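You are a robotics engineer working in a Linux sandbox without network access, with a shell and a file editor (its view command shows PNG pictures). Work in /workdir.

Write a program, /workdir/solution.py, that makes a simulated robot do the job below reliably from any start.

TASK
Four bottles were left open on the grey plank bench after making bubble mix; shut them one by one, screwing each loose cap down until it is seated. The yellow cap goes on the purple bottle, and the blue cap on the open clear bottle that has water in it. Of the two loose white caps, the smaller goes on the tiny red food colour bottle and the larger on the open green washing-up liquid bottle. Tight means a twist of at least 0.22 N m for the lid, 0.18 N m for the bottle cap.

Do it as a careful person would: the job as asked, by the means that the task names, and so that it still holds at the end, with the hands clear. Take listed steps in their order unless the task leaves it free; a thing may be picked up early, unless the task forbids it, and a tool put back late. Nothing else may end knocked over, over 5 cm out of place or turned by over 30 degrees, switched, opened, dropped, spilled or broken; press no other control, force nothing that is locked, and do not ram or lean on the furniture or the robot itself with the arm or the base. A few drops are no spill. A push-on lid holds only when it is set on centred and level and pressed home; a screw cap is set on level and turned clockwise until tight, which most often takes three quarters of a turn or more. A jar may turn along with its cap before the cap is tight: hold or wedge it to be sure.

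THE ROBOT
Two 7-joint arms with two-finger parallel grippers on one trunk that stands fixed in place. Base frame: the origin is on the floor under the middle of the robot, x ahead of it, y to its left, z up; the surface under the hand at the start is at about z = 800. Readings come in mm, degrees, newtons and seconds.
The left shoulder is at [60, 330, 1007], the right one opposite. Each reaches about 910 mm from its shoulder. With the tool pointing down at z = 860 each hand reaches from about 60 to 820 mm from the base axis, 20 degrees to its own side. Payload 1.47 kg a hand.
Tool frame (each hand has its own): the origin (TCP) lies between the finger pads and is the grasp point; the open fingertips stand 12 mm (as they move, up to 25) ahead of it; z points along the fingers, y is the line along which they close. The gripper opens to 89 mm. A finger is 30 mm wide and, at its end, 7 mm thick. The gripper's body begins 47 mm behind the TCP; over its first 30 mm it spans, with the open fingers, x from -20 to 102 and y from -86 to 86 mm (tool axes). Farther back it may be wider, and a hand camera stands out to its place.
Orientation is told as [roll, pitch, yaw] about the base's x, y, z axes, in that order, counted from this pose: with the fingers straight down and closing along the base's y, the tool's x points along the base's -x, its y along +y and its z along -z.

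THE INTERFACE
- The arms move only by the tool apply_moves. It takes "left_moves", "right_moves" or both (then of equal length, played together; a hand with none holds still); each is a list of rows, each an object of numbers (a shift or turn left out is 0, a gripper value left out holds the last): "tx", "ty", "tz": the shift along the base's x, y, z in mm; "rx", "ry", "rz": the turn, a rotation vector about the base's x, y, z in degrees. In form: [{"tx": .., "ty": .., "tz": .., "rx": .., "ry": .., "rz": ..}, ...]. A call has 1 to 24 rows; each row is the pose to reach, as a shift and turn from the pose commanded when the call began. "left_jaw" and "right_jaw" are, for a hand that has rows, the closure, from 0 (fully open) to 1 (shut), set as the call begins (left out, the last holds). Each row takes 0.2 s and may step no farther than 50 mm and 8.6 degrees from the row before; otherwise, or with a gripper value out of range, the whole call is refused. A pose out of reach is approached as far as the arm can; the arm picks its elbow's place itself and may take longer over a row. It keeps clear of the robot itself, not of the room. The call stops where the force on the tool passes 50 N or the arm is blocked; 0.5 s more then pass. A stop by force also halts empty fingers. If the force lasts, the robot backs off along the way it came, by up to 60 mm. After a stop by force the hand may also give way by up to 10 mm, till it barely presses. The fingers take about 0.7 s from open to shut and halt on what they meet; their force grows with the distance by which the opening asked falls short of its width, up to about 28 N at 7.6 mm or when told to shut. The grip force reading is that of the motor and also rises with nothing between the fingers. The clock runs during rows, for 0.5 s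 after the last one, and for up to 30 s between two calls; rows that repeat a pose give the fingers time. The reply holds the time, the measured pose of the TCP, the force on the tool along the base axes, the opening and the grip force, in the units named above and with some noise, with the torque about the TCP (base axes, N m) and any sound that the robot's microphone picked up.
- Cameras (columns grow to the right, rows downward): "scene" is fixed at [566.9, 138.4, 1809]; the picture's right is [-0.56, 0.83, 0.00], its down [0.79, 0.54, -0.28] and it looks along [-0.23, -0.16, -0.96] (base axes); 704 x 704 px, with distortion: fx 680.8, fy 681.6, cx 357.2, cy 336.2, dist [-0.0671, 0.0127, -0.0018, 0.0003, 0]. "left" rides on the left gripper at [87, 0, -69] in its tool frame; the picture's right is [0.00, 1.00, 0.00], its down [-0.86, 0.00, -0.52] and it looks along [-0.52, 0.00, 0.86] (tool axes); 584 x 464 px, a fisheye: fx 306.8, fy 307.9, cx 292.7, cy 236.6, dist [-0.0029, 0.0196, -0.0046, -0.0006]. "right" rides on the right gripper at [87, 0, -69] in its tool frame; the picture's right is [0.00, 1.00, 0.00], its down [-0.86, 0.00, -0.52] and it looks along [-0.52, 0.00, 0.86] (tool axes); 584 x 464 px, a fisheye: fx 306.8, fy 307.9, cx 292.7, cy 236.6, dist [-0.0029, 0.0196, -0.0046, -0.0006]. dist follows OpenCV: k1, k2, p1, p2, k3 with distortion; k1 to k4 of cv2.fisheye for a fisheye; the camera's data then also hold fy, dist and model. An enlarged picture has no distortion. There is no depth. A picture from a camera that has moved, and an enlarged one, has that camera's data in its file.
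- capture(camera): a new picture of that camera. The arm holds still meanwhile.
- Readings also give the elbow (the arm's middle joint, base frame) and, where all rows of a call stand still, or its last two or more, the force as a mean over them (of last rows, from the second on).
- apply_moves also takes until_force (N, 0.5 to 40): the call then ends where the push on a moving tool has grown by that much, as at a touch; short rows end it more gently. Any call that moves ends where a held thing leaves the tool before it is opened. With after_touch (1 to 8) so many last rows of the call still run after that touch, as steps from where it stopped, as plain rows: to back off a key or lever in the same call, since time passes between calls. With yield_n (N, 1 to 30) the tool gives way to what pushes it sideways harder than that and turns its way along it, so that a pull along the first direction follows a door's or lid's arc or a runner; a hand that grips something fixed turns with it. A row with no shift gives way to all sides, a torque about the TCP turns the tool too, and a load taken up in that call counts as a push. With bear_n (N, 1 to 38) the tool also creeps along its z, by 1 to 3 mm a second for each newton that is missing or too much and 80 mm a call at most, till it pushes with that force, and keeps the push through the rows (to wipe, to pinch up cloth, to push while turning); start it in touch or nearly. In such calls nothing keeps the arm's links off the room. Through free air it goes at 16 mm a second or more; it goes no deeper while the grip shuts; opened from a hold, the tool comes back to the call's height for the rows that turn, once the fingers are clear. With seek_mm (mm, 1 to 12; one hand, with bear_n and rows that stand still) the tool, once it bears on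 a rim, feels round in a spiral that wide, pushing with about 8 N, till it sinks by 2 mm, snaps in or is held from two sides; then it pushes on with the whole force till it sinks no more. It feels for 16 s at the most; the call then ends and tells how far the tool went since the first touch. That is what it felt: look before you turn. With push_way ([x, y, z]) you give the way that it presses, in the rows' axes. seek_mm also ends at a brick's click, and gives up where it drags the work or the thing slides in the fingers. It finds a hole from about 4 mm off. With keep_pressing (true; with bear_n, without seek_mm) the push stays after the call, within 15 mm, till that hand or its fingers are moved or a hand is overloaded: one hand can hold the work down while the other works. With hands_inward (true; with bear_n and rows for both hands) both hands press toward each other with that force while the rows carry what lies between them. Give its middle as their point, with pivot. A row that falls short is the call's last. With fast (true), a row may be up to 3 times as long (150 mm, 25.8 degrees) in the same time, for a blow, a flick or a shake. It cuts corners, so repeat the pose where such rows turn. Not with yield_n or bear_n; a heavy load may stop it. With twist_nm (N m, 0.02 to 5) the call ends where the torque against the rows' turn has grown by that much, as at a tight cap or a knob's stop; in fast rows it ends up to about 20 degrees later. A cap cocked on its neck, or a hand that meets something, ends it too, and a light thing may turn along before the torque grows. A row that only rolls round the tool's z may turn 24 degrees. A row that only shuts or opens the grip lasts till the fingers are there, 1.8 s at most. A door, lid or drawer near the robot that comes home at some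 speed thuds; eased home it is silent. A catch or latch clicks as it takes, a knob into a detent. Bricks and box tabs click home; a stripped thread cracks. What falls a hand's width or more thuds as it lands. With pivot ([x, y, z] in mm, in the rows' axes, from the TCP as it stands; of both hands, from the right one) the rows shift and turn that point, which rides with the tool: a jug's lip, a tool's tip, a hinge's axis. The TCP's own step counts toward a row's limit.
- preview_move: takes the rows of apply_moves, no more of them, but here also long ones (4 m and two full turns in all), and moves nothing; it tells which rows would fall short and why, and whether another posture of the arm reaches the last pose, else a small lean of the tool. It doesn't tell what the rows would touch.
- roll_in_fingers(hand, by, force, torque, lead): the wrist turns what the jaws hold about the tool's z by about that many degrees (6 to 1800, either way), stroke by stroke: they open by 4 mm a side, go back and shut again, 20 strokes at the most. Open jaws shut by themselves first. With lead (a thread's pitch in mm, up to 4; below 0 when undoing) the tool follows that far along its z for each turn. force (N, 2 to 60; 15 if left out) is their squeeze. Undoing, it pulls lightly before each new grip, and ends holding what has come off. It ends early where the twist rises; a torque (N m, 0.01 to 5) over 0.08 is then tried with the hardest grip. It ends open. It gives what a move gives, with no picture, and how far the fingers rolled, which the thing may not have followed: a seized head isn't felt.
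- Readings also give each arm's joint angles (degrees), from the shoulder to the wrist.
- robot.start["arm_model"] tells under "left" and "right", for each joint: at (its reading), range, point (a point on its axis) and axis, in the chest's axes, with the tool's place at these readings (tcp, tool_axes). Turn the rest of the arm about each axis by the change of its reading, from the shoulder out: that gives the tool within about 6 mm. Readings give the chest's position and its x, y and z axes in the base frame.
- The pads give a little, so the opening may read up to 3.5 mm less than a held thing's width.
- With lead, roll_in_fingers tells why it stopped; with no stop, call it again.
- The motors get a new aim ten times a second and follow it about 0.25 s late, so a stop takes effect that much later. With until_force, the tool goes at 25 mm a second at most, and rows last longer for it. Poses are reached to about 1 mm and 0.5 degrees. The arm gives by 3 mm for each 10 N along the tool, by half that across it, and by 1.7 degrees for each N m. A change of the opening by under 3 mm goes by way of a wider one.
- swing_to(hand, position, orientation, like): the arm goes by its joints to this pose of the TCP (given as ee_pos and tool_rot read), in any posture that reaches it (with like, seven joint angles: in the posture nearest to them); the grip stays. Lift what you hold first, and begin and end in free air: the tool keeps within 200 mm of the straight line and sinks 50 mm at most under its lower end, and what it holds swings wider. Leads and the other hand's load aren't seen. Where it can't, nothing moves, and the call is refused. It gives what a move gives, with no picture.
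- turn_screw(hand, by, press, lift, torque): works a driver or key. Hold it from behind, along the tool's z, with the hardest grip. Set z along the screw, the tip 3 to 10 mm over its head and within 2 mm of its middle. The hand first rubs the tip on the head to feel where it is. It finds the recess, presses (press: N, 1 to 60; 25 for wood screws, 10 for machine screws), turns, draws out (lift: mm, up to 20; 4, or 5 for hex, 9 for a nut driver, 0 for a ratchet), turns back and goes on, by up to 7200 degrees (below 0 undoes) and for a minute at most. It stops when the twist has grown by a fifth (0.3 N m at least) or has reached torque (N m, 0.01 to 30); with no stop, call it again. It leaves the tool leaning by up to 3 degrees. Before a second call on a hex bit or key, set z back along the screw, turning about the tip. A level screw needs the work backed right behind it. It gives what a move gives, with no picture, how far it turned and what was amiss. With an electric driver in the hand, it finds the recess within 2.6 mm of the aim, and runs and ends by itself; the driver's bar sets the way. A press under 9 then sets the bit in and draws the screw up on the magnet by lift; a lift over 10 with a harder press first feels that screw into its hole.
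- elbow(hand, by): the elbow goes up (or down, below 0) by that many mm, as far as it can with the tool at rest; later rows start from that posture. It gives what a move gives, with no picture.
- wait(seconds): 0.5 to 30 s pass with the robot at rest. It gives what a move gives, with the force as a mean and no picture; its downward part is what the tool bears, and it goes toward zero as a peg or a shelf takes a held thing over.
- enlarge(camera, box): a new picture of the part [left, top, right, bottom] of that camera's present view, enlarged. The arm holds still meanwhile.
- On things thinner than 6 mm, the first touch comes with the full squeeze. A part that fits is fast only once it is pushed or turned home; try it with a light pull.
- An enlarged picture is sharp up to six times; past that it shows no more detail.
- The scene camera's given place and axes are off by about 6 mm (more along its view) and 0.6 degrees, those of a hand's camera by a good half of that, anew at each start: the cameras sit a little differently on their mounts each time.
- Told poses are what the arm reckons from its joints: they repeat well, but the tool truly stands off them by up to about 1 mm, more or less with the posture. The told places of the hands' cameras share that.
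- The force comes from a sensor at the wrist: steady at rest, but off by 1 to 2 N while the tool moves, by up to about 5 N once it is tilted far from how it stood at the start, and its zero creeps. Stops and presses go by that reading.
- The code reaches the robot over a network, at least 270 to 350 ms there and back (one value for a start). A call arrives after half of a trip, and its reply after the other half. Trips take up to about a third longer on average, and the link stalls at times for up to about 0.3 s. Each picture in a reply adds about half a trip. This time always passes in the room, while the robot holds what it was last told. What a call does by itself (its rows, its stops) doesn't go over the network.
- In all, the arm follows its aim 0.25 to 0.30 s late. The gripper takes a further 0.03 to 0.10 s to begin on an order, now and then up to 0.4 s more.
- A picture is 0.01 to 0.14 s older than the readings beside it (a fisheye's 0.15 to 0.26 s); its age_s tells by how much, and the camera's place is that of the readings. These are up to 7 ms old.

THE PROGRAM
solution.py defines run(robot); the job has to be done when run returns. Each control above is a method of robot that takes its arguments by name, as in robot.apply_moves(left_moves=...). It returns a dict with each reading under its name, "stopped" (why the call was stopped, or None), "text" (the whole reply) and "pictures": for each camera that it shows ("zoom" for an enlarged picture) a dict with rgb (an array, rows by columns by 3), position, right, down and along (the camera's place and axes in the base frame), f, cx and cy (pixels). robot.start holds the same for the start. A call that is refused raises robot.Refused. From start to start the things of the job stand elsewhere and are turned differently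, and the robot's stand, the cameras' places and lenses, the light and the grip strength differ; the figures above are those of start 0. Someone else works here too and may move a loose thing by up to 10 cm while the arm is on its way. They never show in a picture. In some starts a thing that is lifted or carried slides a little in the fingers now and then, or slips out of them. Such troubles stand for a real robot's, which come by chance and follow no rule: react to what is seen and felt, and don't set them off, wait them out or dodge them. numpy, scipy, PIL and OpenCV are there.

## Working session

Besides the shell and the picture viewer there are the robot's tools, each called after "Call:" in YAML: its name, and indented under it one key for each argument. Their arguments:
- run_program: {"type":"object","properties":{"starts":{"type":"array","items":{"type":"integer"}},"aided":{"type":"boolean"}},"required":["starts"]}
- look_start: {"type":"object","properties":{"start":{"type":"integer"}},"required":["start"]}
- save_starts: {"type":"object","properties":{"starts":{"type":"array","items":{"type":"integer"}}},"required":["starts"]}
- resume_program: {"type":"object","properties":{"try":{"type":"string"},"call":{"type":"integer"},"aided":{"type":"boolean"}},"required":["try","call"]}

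Start 0 reads:
t: 0.0
left_ee_pos: [369.1, 131.2, 1220.3]
left_tool_rot: [-0.1, 0.0, 0.0]
left_wrist_force: [0.0, 0.0, 0.0]
left_ft_torque: [0.0, 0.0, 0.0]
left_width: 88.9
left_finger_force: 0.0
left_joint angles: [54.1, -14.7, -16.5, 89.0, -4.3, 105.0, -142.9]
left_elbow: [56.9, 359.8, 1303.0]
right_ee_pos: [335.4, -202.0, 1224.3]
right_tool_rot: [0.0, 0.0, 0.0]
right_wrist_force: [0.0, 0.0, 0.0]
right_ft_torque: [0.0, 0.0, 0.0]
right_width: 88.9
right_finger_force: 0.0
right_joint angles: [70.0, -30.0, -26.5, 97.0, -13.7, 109.8, -138.1]
right_elbow: [45.9, -436.9, 1283.8]
chest position: [-0.1, -0.0, 1006.9]
chest axes: [[1.0, -0.0002, 0.0], [0.0002, 1.0, 0.0], [0.0, 0.0, 1.0]]
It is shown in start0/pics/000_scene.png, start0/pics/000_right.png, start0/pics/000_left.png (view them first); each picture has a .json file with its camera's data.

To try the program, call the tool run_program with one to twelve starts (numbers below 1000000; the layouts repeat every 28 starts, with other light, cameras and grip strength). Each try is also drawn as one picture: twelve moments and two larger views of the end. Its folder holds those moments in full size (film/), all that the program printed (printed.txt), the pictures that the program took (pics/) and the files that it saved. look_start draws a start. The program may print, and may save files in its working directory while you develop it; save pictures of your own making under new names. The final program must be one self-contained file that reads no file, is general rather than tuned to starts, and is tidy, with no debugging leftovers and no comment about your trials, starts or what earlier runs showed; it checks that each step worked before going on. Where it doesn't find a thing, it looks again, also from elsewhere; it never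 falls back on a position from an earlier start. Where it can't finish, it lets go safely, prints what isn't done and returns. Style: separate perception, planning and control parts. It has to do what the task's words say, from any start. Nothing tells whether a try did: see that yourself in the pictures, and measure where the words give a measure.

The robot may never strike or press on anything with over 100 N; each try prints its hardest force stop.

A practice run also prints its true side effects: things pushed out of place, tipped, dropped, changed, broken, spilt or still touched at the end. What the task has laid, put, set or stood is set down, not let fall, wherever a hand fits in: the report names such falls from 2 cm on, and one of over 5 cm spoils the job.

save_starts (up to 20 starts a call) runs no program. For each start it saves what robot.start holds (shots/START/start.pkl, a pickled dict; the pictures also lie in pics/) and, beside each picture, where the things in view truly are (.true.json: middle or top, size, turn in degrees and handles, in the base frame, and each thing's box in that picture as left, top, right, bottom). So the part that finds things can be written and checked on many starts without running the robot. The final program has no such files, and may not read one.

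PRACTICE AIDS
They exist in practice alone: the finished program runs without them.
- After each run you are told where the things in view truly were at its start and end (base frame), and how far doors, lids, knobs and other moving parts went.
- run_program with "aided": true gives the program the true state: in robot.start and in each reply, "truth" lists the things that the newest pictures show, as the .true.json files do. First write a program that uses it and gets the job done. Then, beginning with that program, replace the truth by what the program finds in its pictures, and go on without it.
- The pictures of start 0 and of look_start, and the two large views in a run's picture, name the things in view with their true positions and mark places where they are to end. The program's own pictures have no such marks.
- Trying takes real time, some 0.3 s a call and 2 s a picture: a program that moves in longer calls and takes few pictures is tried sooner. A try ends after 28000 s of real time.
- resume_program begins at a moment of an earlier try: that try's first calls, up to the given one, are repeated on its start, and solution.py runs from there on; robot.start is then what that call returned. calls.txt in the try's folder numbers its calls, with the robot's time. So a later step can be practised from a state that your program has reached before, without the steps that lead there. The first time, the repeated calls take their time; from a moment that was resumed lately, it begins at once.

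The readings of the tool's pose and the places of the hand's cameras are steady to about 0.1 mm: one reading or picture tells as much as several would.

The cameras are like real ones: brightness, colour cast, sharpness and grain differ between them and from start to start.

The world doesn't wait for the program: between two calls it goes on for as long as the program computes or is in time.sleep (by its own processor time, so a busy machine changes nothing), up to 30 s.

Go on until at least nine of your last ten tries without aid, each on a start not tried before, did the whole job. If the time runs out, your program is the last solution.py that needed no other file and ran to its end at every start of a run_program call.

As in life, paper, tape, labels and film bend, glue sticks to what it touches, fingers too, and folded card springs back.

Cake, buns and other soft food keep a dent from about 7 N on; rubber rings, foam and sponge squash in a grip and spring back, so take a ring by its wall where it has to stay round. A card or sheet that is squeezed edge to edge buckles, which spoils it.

```bash
cd /workdir; ls -laR . | head -50; cat start0/pics/*.json; nproc; free -g; python3 -c "import cv2, numpy, scipy; print(cv2.__version__, numpy.__version__, scipy.__version__)"; pip list 2>/dev/null
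```

```text
.:
total 16
drwxr-xr-x  4 agent agent 4096 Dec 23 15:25 .
drwxr-xr-x 22 root  root  4096 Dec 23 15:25 ..
drwxr-xr-x  2 agent agent 4096 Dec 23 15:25 pics
drwxr-xr-x  3 agent agent 4096 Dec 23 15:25 start0

./pics:
total 8
drwxr-xr-x 2 agent agent 4096 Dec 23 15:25 .
drwxr-xr-x 4 agent agent 4096 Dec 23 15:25 ..

./start0:
total 12
drwxr-xr-x 3 agent agent 4096 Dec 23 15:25 .
drwxr-xr-x 4 agent agent 4096 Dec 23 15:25 ..
drwxr-xr-x 2 agent agent 4096 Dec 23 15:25 pics

./start0/pics:
total 1644
drwxr-xr-x 2 agent agent   4096 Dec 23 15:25 .
drwxr-xr-x 3 agent agent   4096 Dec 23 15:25 ..
-rw-r--r-- 1 agent agent    267 Jan  1  1970 000_left.json
-rw-r--r-- 1 agent agent 391780 Jan  1  1970 000_left.png
-rw-r--r-- 1 agent agent    273 Jan  1  1970 000_right.json
-rw-r--r-- 1 agent agent 408333 Jan  1  1970 000_right.png
-rw-r--r-- 1 agent agent    275 Jan  1  1970 000_scene.json
-rw-r--r-- 1 agent agent 857526 Jan  1  1970 000_scene.png
{"position": [281.8, 131.8, 1289.6], "right": [0.0, 1.0, -0.002], "down": [0.8563, 0.001, 0.5166], "along": [0.5166, -0.0018, -0.8563], "f": 306.8, "cx": 292.7, "cy": 236.6, "fy": 307.9, "dist": [-0.0029, 0.0196, -0.0046, -0.0006], "model": "fisheye", "age_s": 0.188}{"position": [248.4, -201.4, 1293.0], "right": [0.0011, 1.0, -0.0004], "down": [0.8564, -0.0008, 0.5163], "along": [0.5163, -0.001, -0.8564], "f": 306.8, "cx": 292.7, "cy": 236.6, "fy": 307.9, "dist": [-0.0029, 0.0196, -0.0046, -0.0006], "model": "fisheye", "age_s": 0.158}{"position": [566.9, 138.4, 1809.0], "right": [-0.5626, 0.8267, 0.0], "down": [0.7933, 0.5399, -0.2813], "along": [-0.2326, -0.1583, -0.9596], "f": 680.8, "cx": 357.2, "cy": 336.2, "fy": 681.6, "dist": [-0.0671, 0.0127, -0.0018, 0.0003, 0], "model": "radial", "age_s": 0.075}2
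               total        used        free      shared  buff/cache   available
Mem:               3           0           3           0           0           3
Swap:              0           0           0
4.12.0 2.3.5 1.16.1
```

View /workdir/start0/pics/000_scene.png

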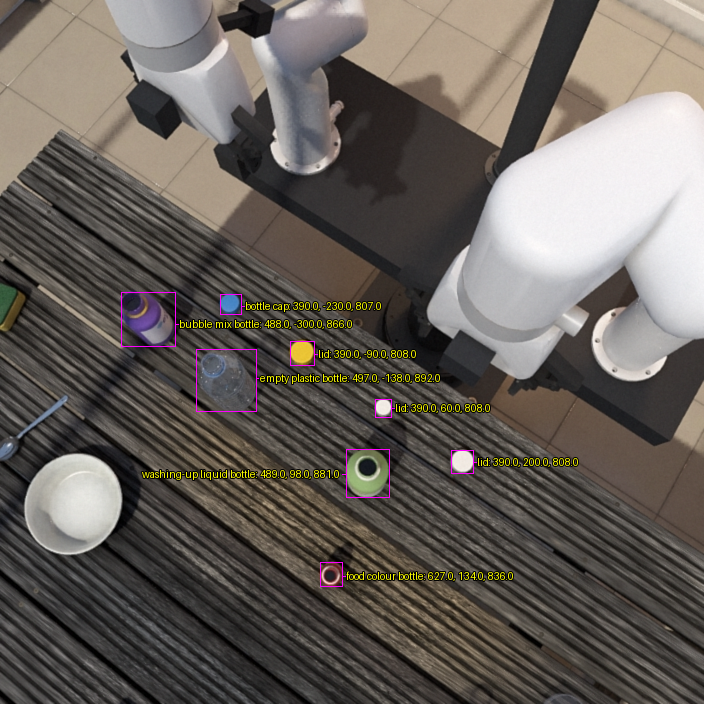

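View /workdir/start0/pics/000_left.png

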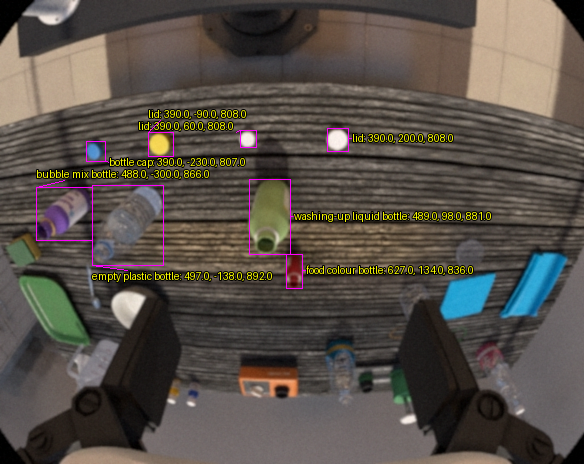

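View /workdir/start0/pics/000_right.png

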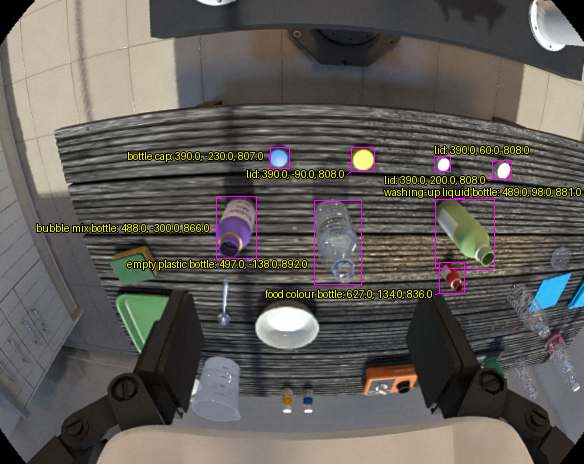

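Call:
save_starts:
  starts: [0,1,2,3,4,5,6,7,8,9,10,11,12,13,14,15,16,17,18,19]

```text
shots/0: start.pkl, pics/000_scene.true.json, pics/000_right.true.json, pics/000_left.true.json
shots/1: start.pkl, pics/000_scene.true.json, pics/000_right.true.json, pics/000_left.true.json
shots/2: start.pkl, pics/000_scene.true.json, pics/000_right.true.json, pics/000_left.true.json
shots/3: start.pkl, pics/000_scene.true.json, pics/000_right.true.json, pics/000_left.true.json
shots/4: start.pkl, pics/000_scene.true.json, pics/000_right.true.json, pics/000_left.true.json
shots/5: start.pkl, pics/000_scene.true.json, pics/000_right.true.json, pics/000_left.true.json
shots/6: start.pkl, pics/000_scene.true.json, pics/000_right.true.json, pics/000_left.true.json
shots/7: start.pkl, pics/000_scene.true.json, pics/000_right.true.json, pics/000_left.true.json
shots/8: start.pkl, pics/000_scene.true.json, pics/000_right.true.json, pics/000_left.true.json
shots/9: start.pkl, pics/000_scene.true.json, pics/000_right.true.json, pics/000_left.true.json
shots/10: start.pkl, pics/000_scene.true.json, pics/000_right.true.json, pics/000_left.true.json
shots/11: start.pkl, pics/000_scene.true.json, pics/000_right.true.json, pics/000_left.true.json
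shots/12: start.pkl, pics/000_scene.true.json, pics/000_right.true.json, pics/000_left.true.json
shots/13: start.pkl, pics/000_scene.true.json, pics/000_right.true.json, pics/000_left.true.json
shots/14: start.pkl, pics/000_scene.true.json, pics/000_right.true.json, pics/000_left.true.json
shots/15: start.pkl, pics/000_scene.true.json, pics/000_right.true.json, pics/000_left.true.json
shots/16: start.pkl, pics/000_scene.true.json, pics/000_right.true.json, pics/000_left.true.json
shots/17: start.pkl, pics/000_scene.true.json, pics/000_right.true.json, pics/000_left.true.json
shots/18: start.pkl, pics/000_scene.true.json, pics/000_right.true.json, pics/000_left.true.json
shots/19: start.pkl, pics/000_scene.true.json, pics/000_right.true.json, pics/000_left.true.json
```

Call:
save_starts:
  starts: [20,21,22,23,24,25,26,27,28,29,30,31,32,33,34,35,36,37,38,39]

```text
shots/20: start.pkl, pics/000_scene.true.json, pics/000_right.true.json, pics/000_left.true.json
shots/21: start.pkl, pics/000_scene.true.json, pics/000_right.true.json, pics/000_left.true.json
shots/22: start.pkl, pics/000_scene.true.json, pics/000_right.true.json, pics/000_left.true.json
shots/23: start.pkl, pics/000_scene.true.json, pics/000_right.true.json, pics/000_left.true.json
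shots/24: start.pkl, pics/000_scene.true.json, pics/000_right.true.json, pics/000_left.true.json
shots/25: start.pkl, pics/000_scene.true.json, pics/000_right.true.json, pics/000_left.true.json
shots/26: start.pkl, pics/000_scene.true.json, pics/000_right.true.json, pics/000_left.true.json
shots/27: start.pkl, pics/000_scene.true.json, pics/000_right.true.json, pics/000_left.true.json
shots/28: start.pkl, pics/000_scene.true.json, pics/000_right.true.json, pics/000_left.true.json
shots/29: start.pkl, pics/000_scene.true.json, pics/000_right.true.json, pics/000_left.true.json
shots/30: start.pkl, pics/000_scene.true.json, pics/000_right.true.json, pics/000_left.true.json
shots/31: start.pkl, pics/000_scene.true.json, pics/000_right.true.json, pics/000_left.true.json
shots/32: start.pkl, pics/000_scene.true.json, pics/000_right.true.json, pics/000_left.true.json
shots/33: start.pkl, pics/000_scene.true.json, pics/000_right.true.json, pics/000_left.true.json
shots/34: start.pkl, pics/000_scene.true.json, pics/000_right.true.json, pics/000_left.true.json
shots/35: start.pkl, pics/000_scene.true.json, pics/000_right.true.json, pics/000_left.true.json
shots/36: start.pkl, pics/000_scene.true.json, pics/000_right.true.json, pics/000_left.true.json
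shots/37: start.pkl, pics/000_scene.true.json, pics/000_right.true.json, pics/000_left.true.json
shots/38: start.pkl, pics/000_scene.true.json, pics/000_right.true.json, pics/000_left.true.json
shots/39: start.pkl, pics/000_scene.true.json, pics/000_right.true.json, pics/000_left.true.json
```

```bash
cd /workdir; ls -R shots/0; cat shots/0/pics/000_scene.true.json; echo; cat shots/0/pics/000_left.true.json; python3 -c "
import pickle
d=pickle.load(open('shots/0/start.pkl','rb'))
for k,v in d.items():
    if k=='pictures':
        for c,p in v.items(): print(c,{kk:(vv if kk!='rgb' else vv.shape) for kk,vv in p.items()})
    else: print(k,':',v)
"
```

```text
shots/0:
pics
start.pkl

shots/0/pics:
000_left.json
000_left.png
000_left.true.json
000_right.json
000_right.png
000_right.true.json
000_scene.json
000_scene.png
000_scene.true.json
{"time_s": 0.0, "things": [{"name": "food colour bottle", "centre": [627.0, 134.0, 836.0], "size": [30.0, 30.0, 73.0], "yaw": 72.0, "tilt": 0, "foot_top_z": [800.0, 873.0], "box": [320, 562, 342, 586]}, {"name": "washing-up liquid bottle", "centre": [489.0, 98.0, 881.0], "size": [56.0, 56.0, 163.0], "yaw": 94.0, "tilt": 0, "foot_top_z": [800.0, 963.0], "box": [346, 449, 389, 497]}, {"name": "empty plastic bottle", "centre": [497.0, -138.0, 892.0], "size": [63.0, 63.0, 184.0], "yaw": 15.0, "tilt": 0, "foot_top_z": [800.0, 984.0], "box": [196, 349, 256, 411]}, {"name": "bubble mix bottle", "centre": [488.0, -300.0, 866.0], "size": [54.0, 54.0, 133.0], "yaw": -113.0, "tilt": 0, "foot_top_z": [800.0, 933.0], "box": [121, 292, 175, 346]}, {"name": "lid", "centre": [390.0, 200.0, 808.0], "size": [32.0, 32.0, 16.0], "yaw": -90.0, "tilt": 0, "foot_top_z": [800.0, 816.0], "box": [451, 450, 473, 473]}, {"name": "lid", "centre": [390.0, 60.0, 808.0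], "size": [24.0, 24.0, 16.0], "yaw": -90.0, "tilt": 0, "foot_top_z": [800.0, 816.0], "box": [375, 399, 391, 417]}, {"name": "bottle cap", "centre": [390.0, -230.0, 807.0], "size": [30.0, 30.0, 14.0], "yaw": -90.0, "tilt": 0, "foot_top_z": [800.0, 814.0], "box": [220, 294, 241, 314]}, {"name": "lid", "centre": [390.0, -90.0, 808.0], "size": [36.0, 36.0, 16.0], "yaw": -90.0, "tilt": 0, "foot_top_z": [800.0, 816.0], "box": [290, 341, 314, 365]}]}
{"time_s": 0.0, "things": [{"name": "food colour bottle", "centre": [627.0, 134.0, 836.0], "size": [30.0, 30.0, 73.0], "yaw": 72.0, "tilt": 0, "foot_top_z": [800.0, 873.0], "box": [286, 254, 302, 288]}, {"name": "washing-up liquid bottle", "centre": [489.0, 98.0, 881.0], "size": [56.0, 56.0, 163.0], "yaw": 94.0, "tilt": 0, "foot_top_z": [800.0, 963.0], "box": [249, 179, 290, 254]}, {"name": "empty plastic bottle", "centre": [497.0, -138.0, 892.0], "size": [63.0, 63.0, 184.0], "yaw": 15.0, "tilt": 0, "foot_top_z": [800.0, 984.0], "box": [92, 185, 163, 265]}, {"name": "bubble mix bottle", "centre": [488.0, -300.0, 866.0], "size": [54.0, 54.0, 133.0], "yaw": -113.0, "tilt": 0, "foot_top_z": [800.0, 933.0], "box": [36, 187, 92, 240]}, {"name": "lid", "centre": [390.0, 200.0, 808.0], "size": [32.0, 32.0, 16.0], "yaw": -90.0, "tilt": 0, "foot_top_z": [800.0, 816.0], "box": [327, 128, 348, 151]}, {"name": "lid", "centre": [390.0, 60.0, 808.0], "size": [24.0, 24.0, 16.0], "yaw": -90.0, "tilt": 0, "foot_top_z": [800.0, 816.0], "box": [240, 130, 256, 147]}, {"name": "bottle cap", "centre": [390.0, -230.0, 807.0], "size": [30.0, 30.0, 14.0], "yaw": -90.0, "tilt": 0, "foot_top_z": [800.0, 814.0], "box": [86, 141, 105, 161]}, {"name": "lid", "centre": [390.0, -90.0, 808.0], "size": [36.0, 36.0, 16.0], "yaw": -90.0, "tilt": 0, "foot_top_z": [800.0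, 816.0], "box": [148, 132, 173, 156]}]}stopped : None
text : t: 0.0
left_ee_pos: [369.1, 131.2, 1220.3]
left_tool_rot: [-0.1, 0.0, 0.0]
left_wrist_force: [0.0, 0.0, 0.0]
left_ft_torque: [0.0, 0.0, 0.0]
left_width: 88.9
left_finger_force: 0.0
left_joint angles: [54.1, -14.7, -16.5, 89.0, -4.3, 105.0, -142.9]
left_elbow: [56.9, 359.8, 1303.0]
right_ee_pos: [335.4, -202.0, 1224.3]
right_tool_rot: [0.0, 0.0, 0.0]
right_wrist_force: [0.0, 0.0, 0.0]
right_ft_torque: [0.0, 0.0, 0.0]
right_width: 88.9
right_finger_force: 0.0
right_joint angles: [70.0, -30.0, -26.5, 97.0, -13.7, 109.8, -138.1]
right_elbow: [45.9, -436.9, 1283.8]
chest position: [-0.1, -0.0, 1006.9]
chest axes: [[1.0, -0.0002, 0.0], [0.0002, 1.0, 0.0], [0.0, 0.0, 1.0]]
t : 0.0
left_ee_pos : [369.1, 131.2, 1220.3]
left_tool_rot : [-0.1, 0.0, 0.0]
left_wrist_force : [0.0, 0.0, 0.0]
left_ft_torque : [0.0, 0.0, 0.0]
left_width : 88.9
left_finger_force : 0.0
left_joint angles : [54.1, -14.7, -16.5, 89.0, -4.3, 105.0, -142.9]
left_elbow : [56.9, 359.8, 1303.0]
right_ee_pos : [335.4, -202.0, 1224.3]
right_tool_rot : [0.0, 0.0, 0.0]
right_wrist_force : [0.0, 0.0, 0.0]
right_ft_torque : [0.0, 0.0, 0.0]
right_width : 88.9
right_finger_force : 0.0
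right_joint angles : [70.0, -30.0, -26.5, 97.0, -13.7, 109.8, -138.1]
right_elbow : [45.9, -436.9, 1283.8]
chest position : [-0.1, -0.0, 1006.9]
chest axes : [[1.0, -0.0002, 0.0], [0.0002, 1.0, 0.0], [0.0, 0.0, 1.0]]
scene {'position': array([ 566.9,  138.4, 1809. ]), 'right': array([-0.5626,  0.8267,  0.    ]), 'down': array([ 0.7933,  0.5399, -0.2813]), 'along': array([-0.2326, -0.1583, -0.9596]), 'f': 680.8, 'cx': 357.2, 'cy': 336.2, 'fy': 681.6, 'dist': array([-0.0671,  0.0127, -0.0018,  0.0003,  0.    ]), 'model': 'radial', 'age_s': 0.075, 'rgb': (704, 704, 3)}
right {'position': array([ 248.4, -201.4, 1293. ]), 'right': array([ 1.1e-03,  1.0e+00, -4.0e-04]), 'down': array([ 8.564e-01, -8.000e-04,  5.163e-01]), 'along': array([ 0.5163, -0.001 , -0.8564]), 'f': 306.8, 'cx': 292.7, 'cy': 236.6, 'fy': 307.9, 'dist': array([-0.0029,  0.0196, -0.0046, -0.0006]), 'model': 'fisheye', 'age_s': 0.158, 'rgb': (464, 584, 3)}
left {'position': array([ 281.8,  131.8, 1289.6]), 'right': array([ 0.   ,  1.   , -0.002]), 'down': array([0.8563, 0.001 , 0.5166]), 'along': array([ 0.5166, -0.0018, -0.8563]), 'f': 306.8, 'cx': 292.7, 'cy': 236.6, 'fy': 307.9, 'dist': array([-0.0029,  0.0196, -0.0046, -0.0006]), 'model': 'fisheye', 'age_s': 0.188, 'rgb': (464, 584, 3)}
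arm_model : {'left': {'at': [54.15, -14.75, -16.51, 89.04, -4.26, 105.03, -142.94], 'range': [[-175.0, 175.0], [-116.0, 118.0], [-175.0, 175.0], [-3.0, 181.0], [-175.0, 175.0], [-95.0, 178.0], [-175.0, 175.0]], 'point': [[60.0, 330.0, 0.0], [60.0, 330.0, 0.0], [16.3, 390.5, 283.3], [56.9, 359.7, 296.2], [308.3, 177.3, 459.9], [308.3, 177.3, 459.9], [369.0, 131.4, 363.0]], 'axis': [[0.0, 0.0, -1.0], [0.8105, 0.5857, 0.0], [0.1491, -0.2063, -0.9671], [0.6162, 0.7843, -0.0723], [-0.7707, 0.5816, -0.2603], [0.6024, 0.7982, -0.0006], [-0.0005, 0.0011, 1.0]], 'slides': [False, False, False, False, False, False, False], 'tcp': [369.1, 131.3, 213.2], 'tool_axes': [[-1.0, -0.0003, -0.0005], [-0.0003, 1.0, -0.0011], [0.0005, -0.0011, -1.0]]}, 'right': {'at': [69.96, -29.98, -26.48, 97.0, -13.68, 109.76, -138.05], 'range': [[-175.0, 175.0], [-116.0, 118.0], [-175.0, 175.0], [-3.0, 181.0], [-175.0, 175.0], [-95.0, 178.0], [-175.0, 175.0]], 'point': [[60.0, -330.0, 0.0], [60.0, -330.0, 0.0], [9.8, -467.5, 253.8], [45.8, -437.3, 277.3], [278.9, -252.7, 464.0], [278.9, -252.7, 464.0], [335.5, -201.9, 367.0]], 'axis': [[0.0, 0.0, 1.0], [-0.9394, 0.3427, 0.0], [-0.1713, -0.4694, 0.8662], [-0.7086, 0.6696, 0.2228], [0.7003, 0.6285, 0.3383], [-0.668, 0.7442, 0.0003], [0.0, 0.0004, -1.0]], 'slides': [False, False, False, False, False, False, False], 'tcp': [335.5, -201.8, 217.2], 'tool_axes': [[-1.0, 0.0006, 0.0], [0.0006, 1.0, 0.0004], [0.0, 0.0004, -1.0]]}}
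```

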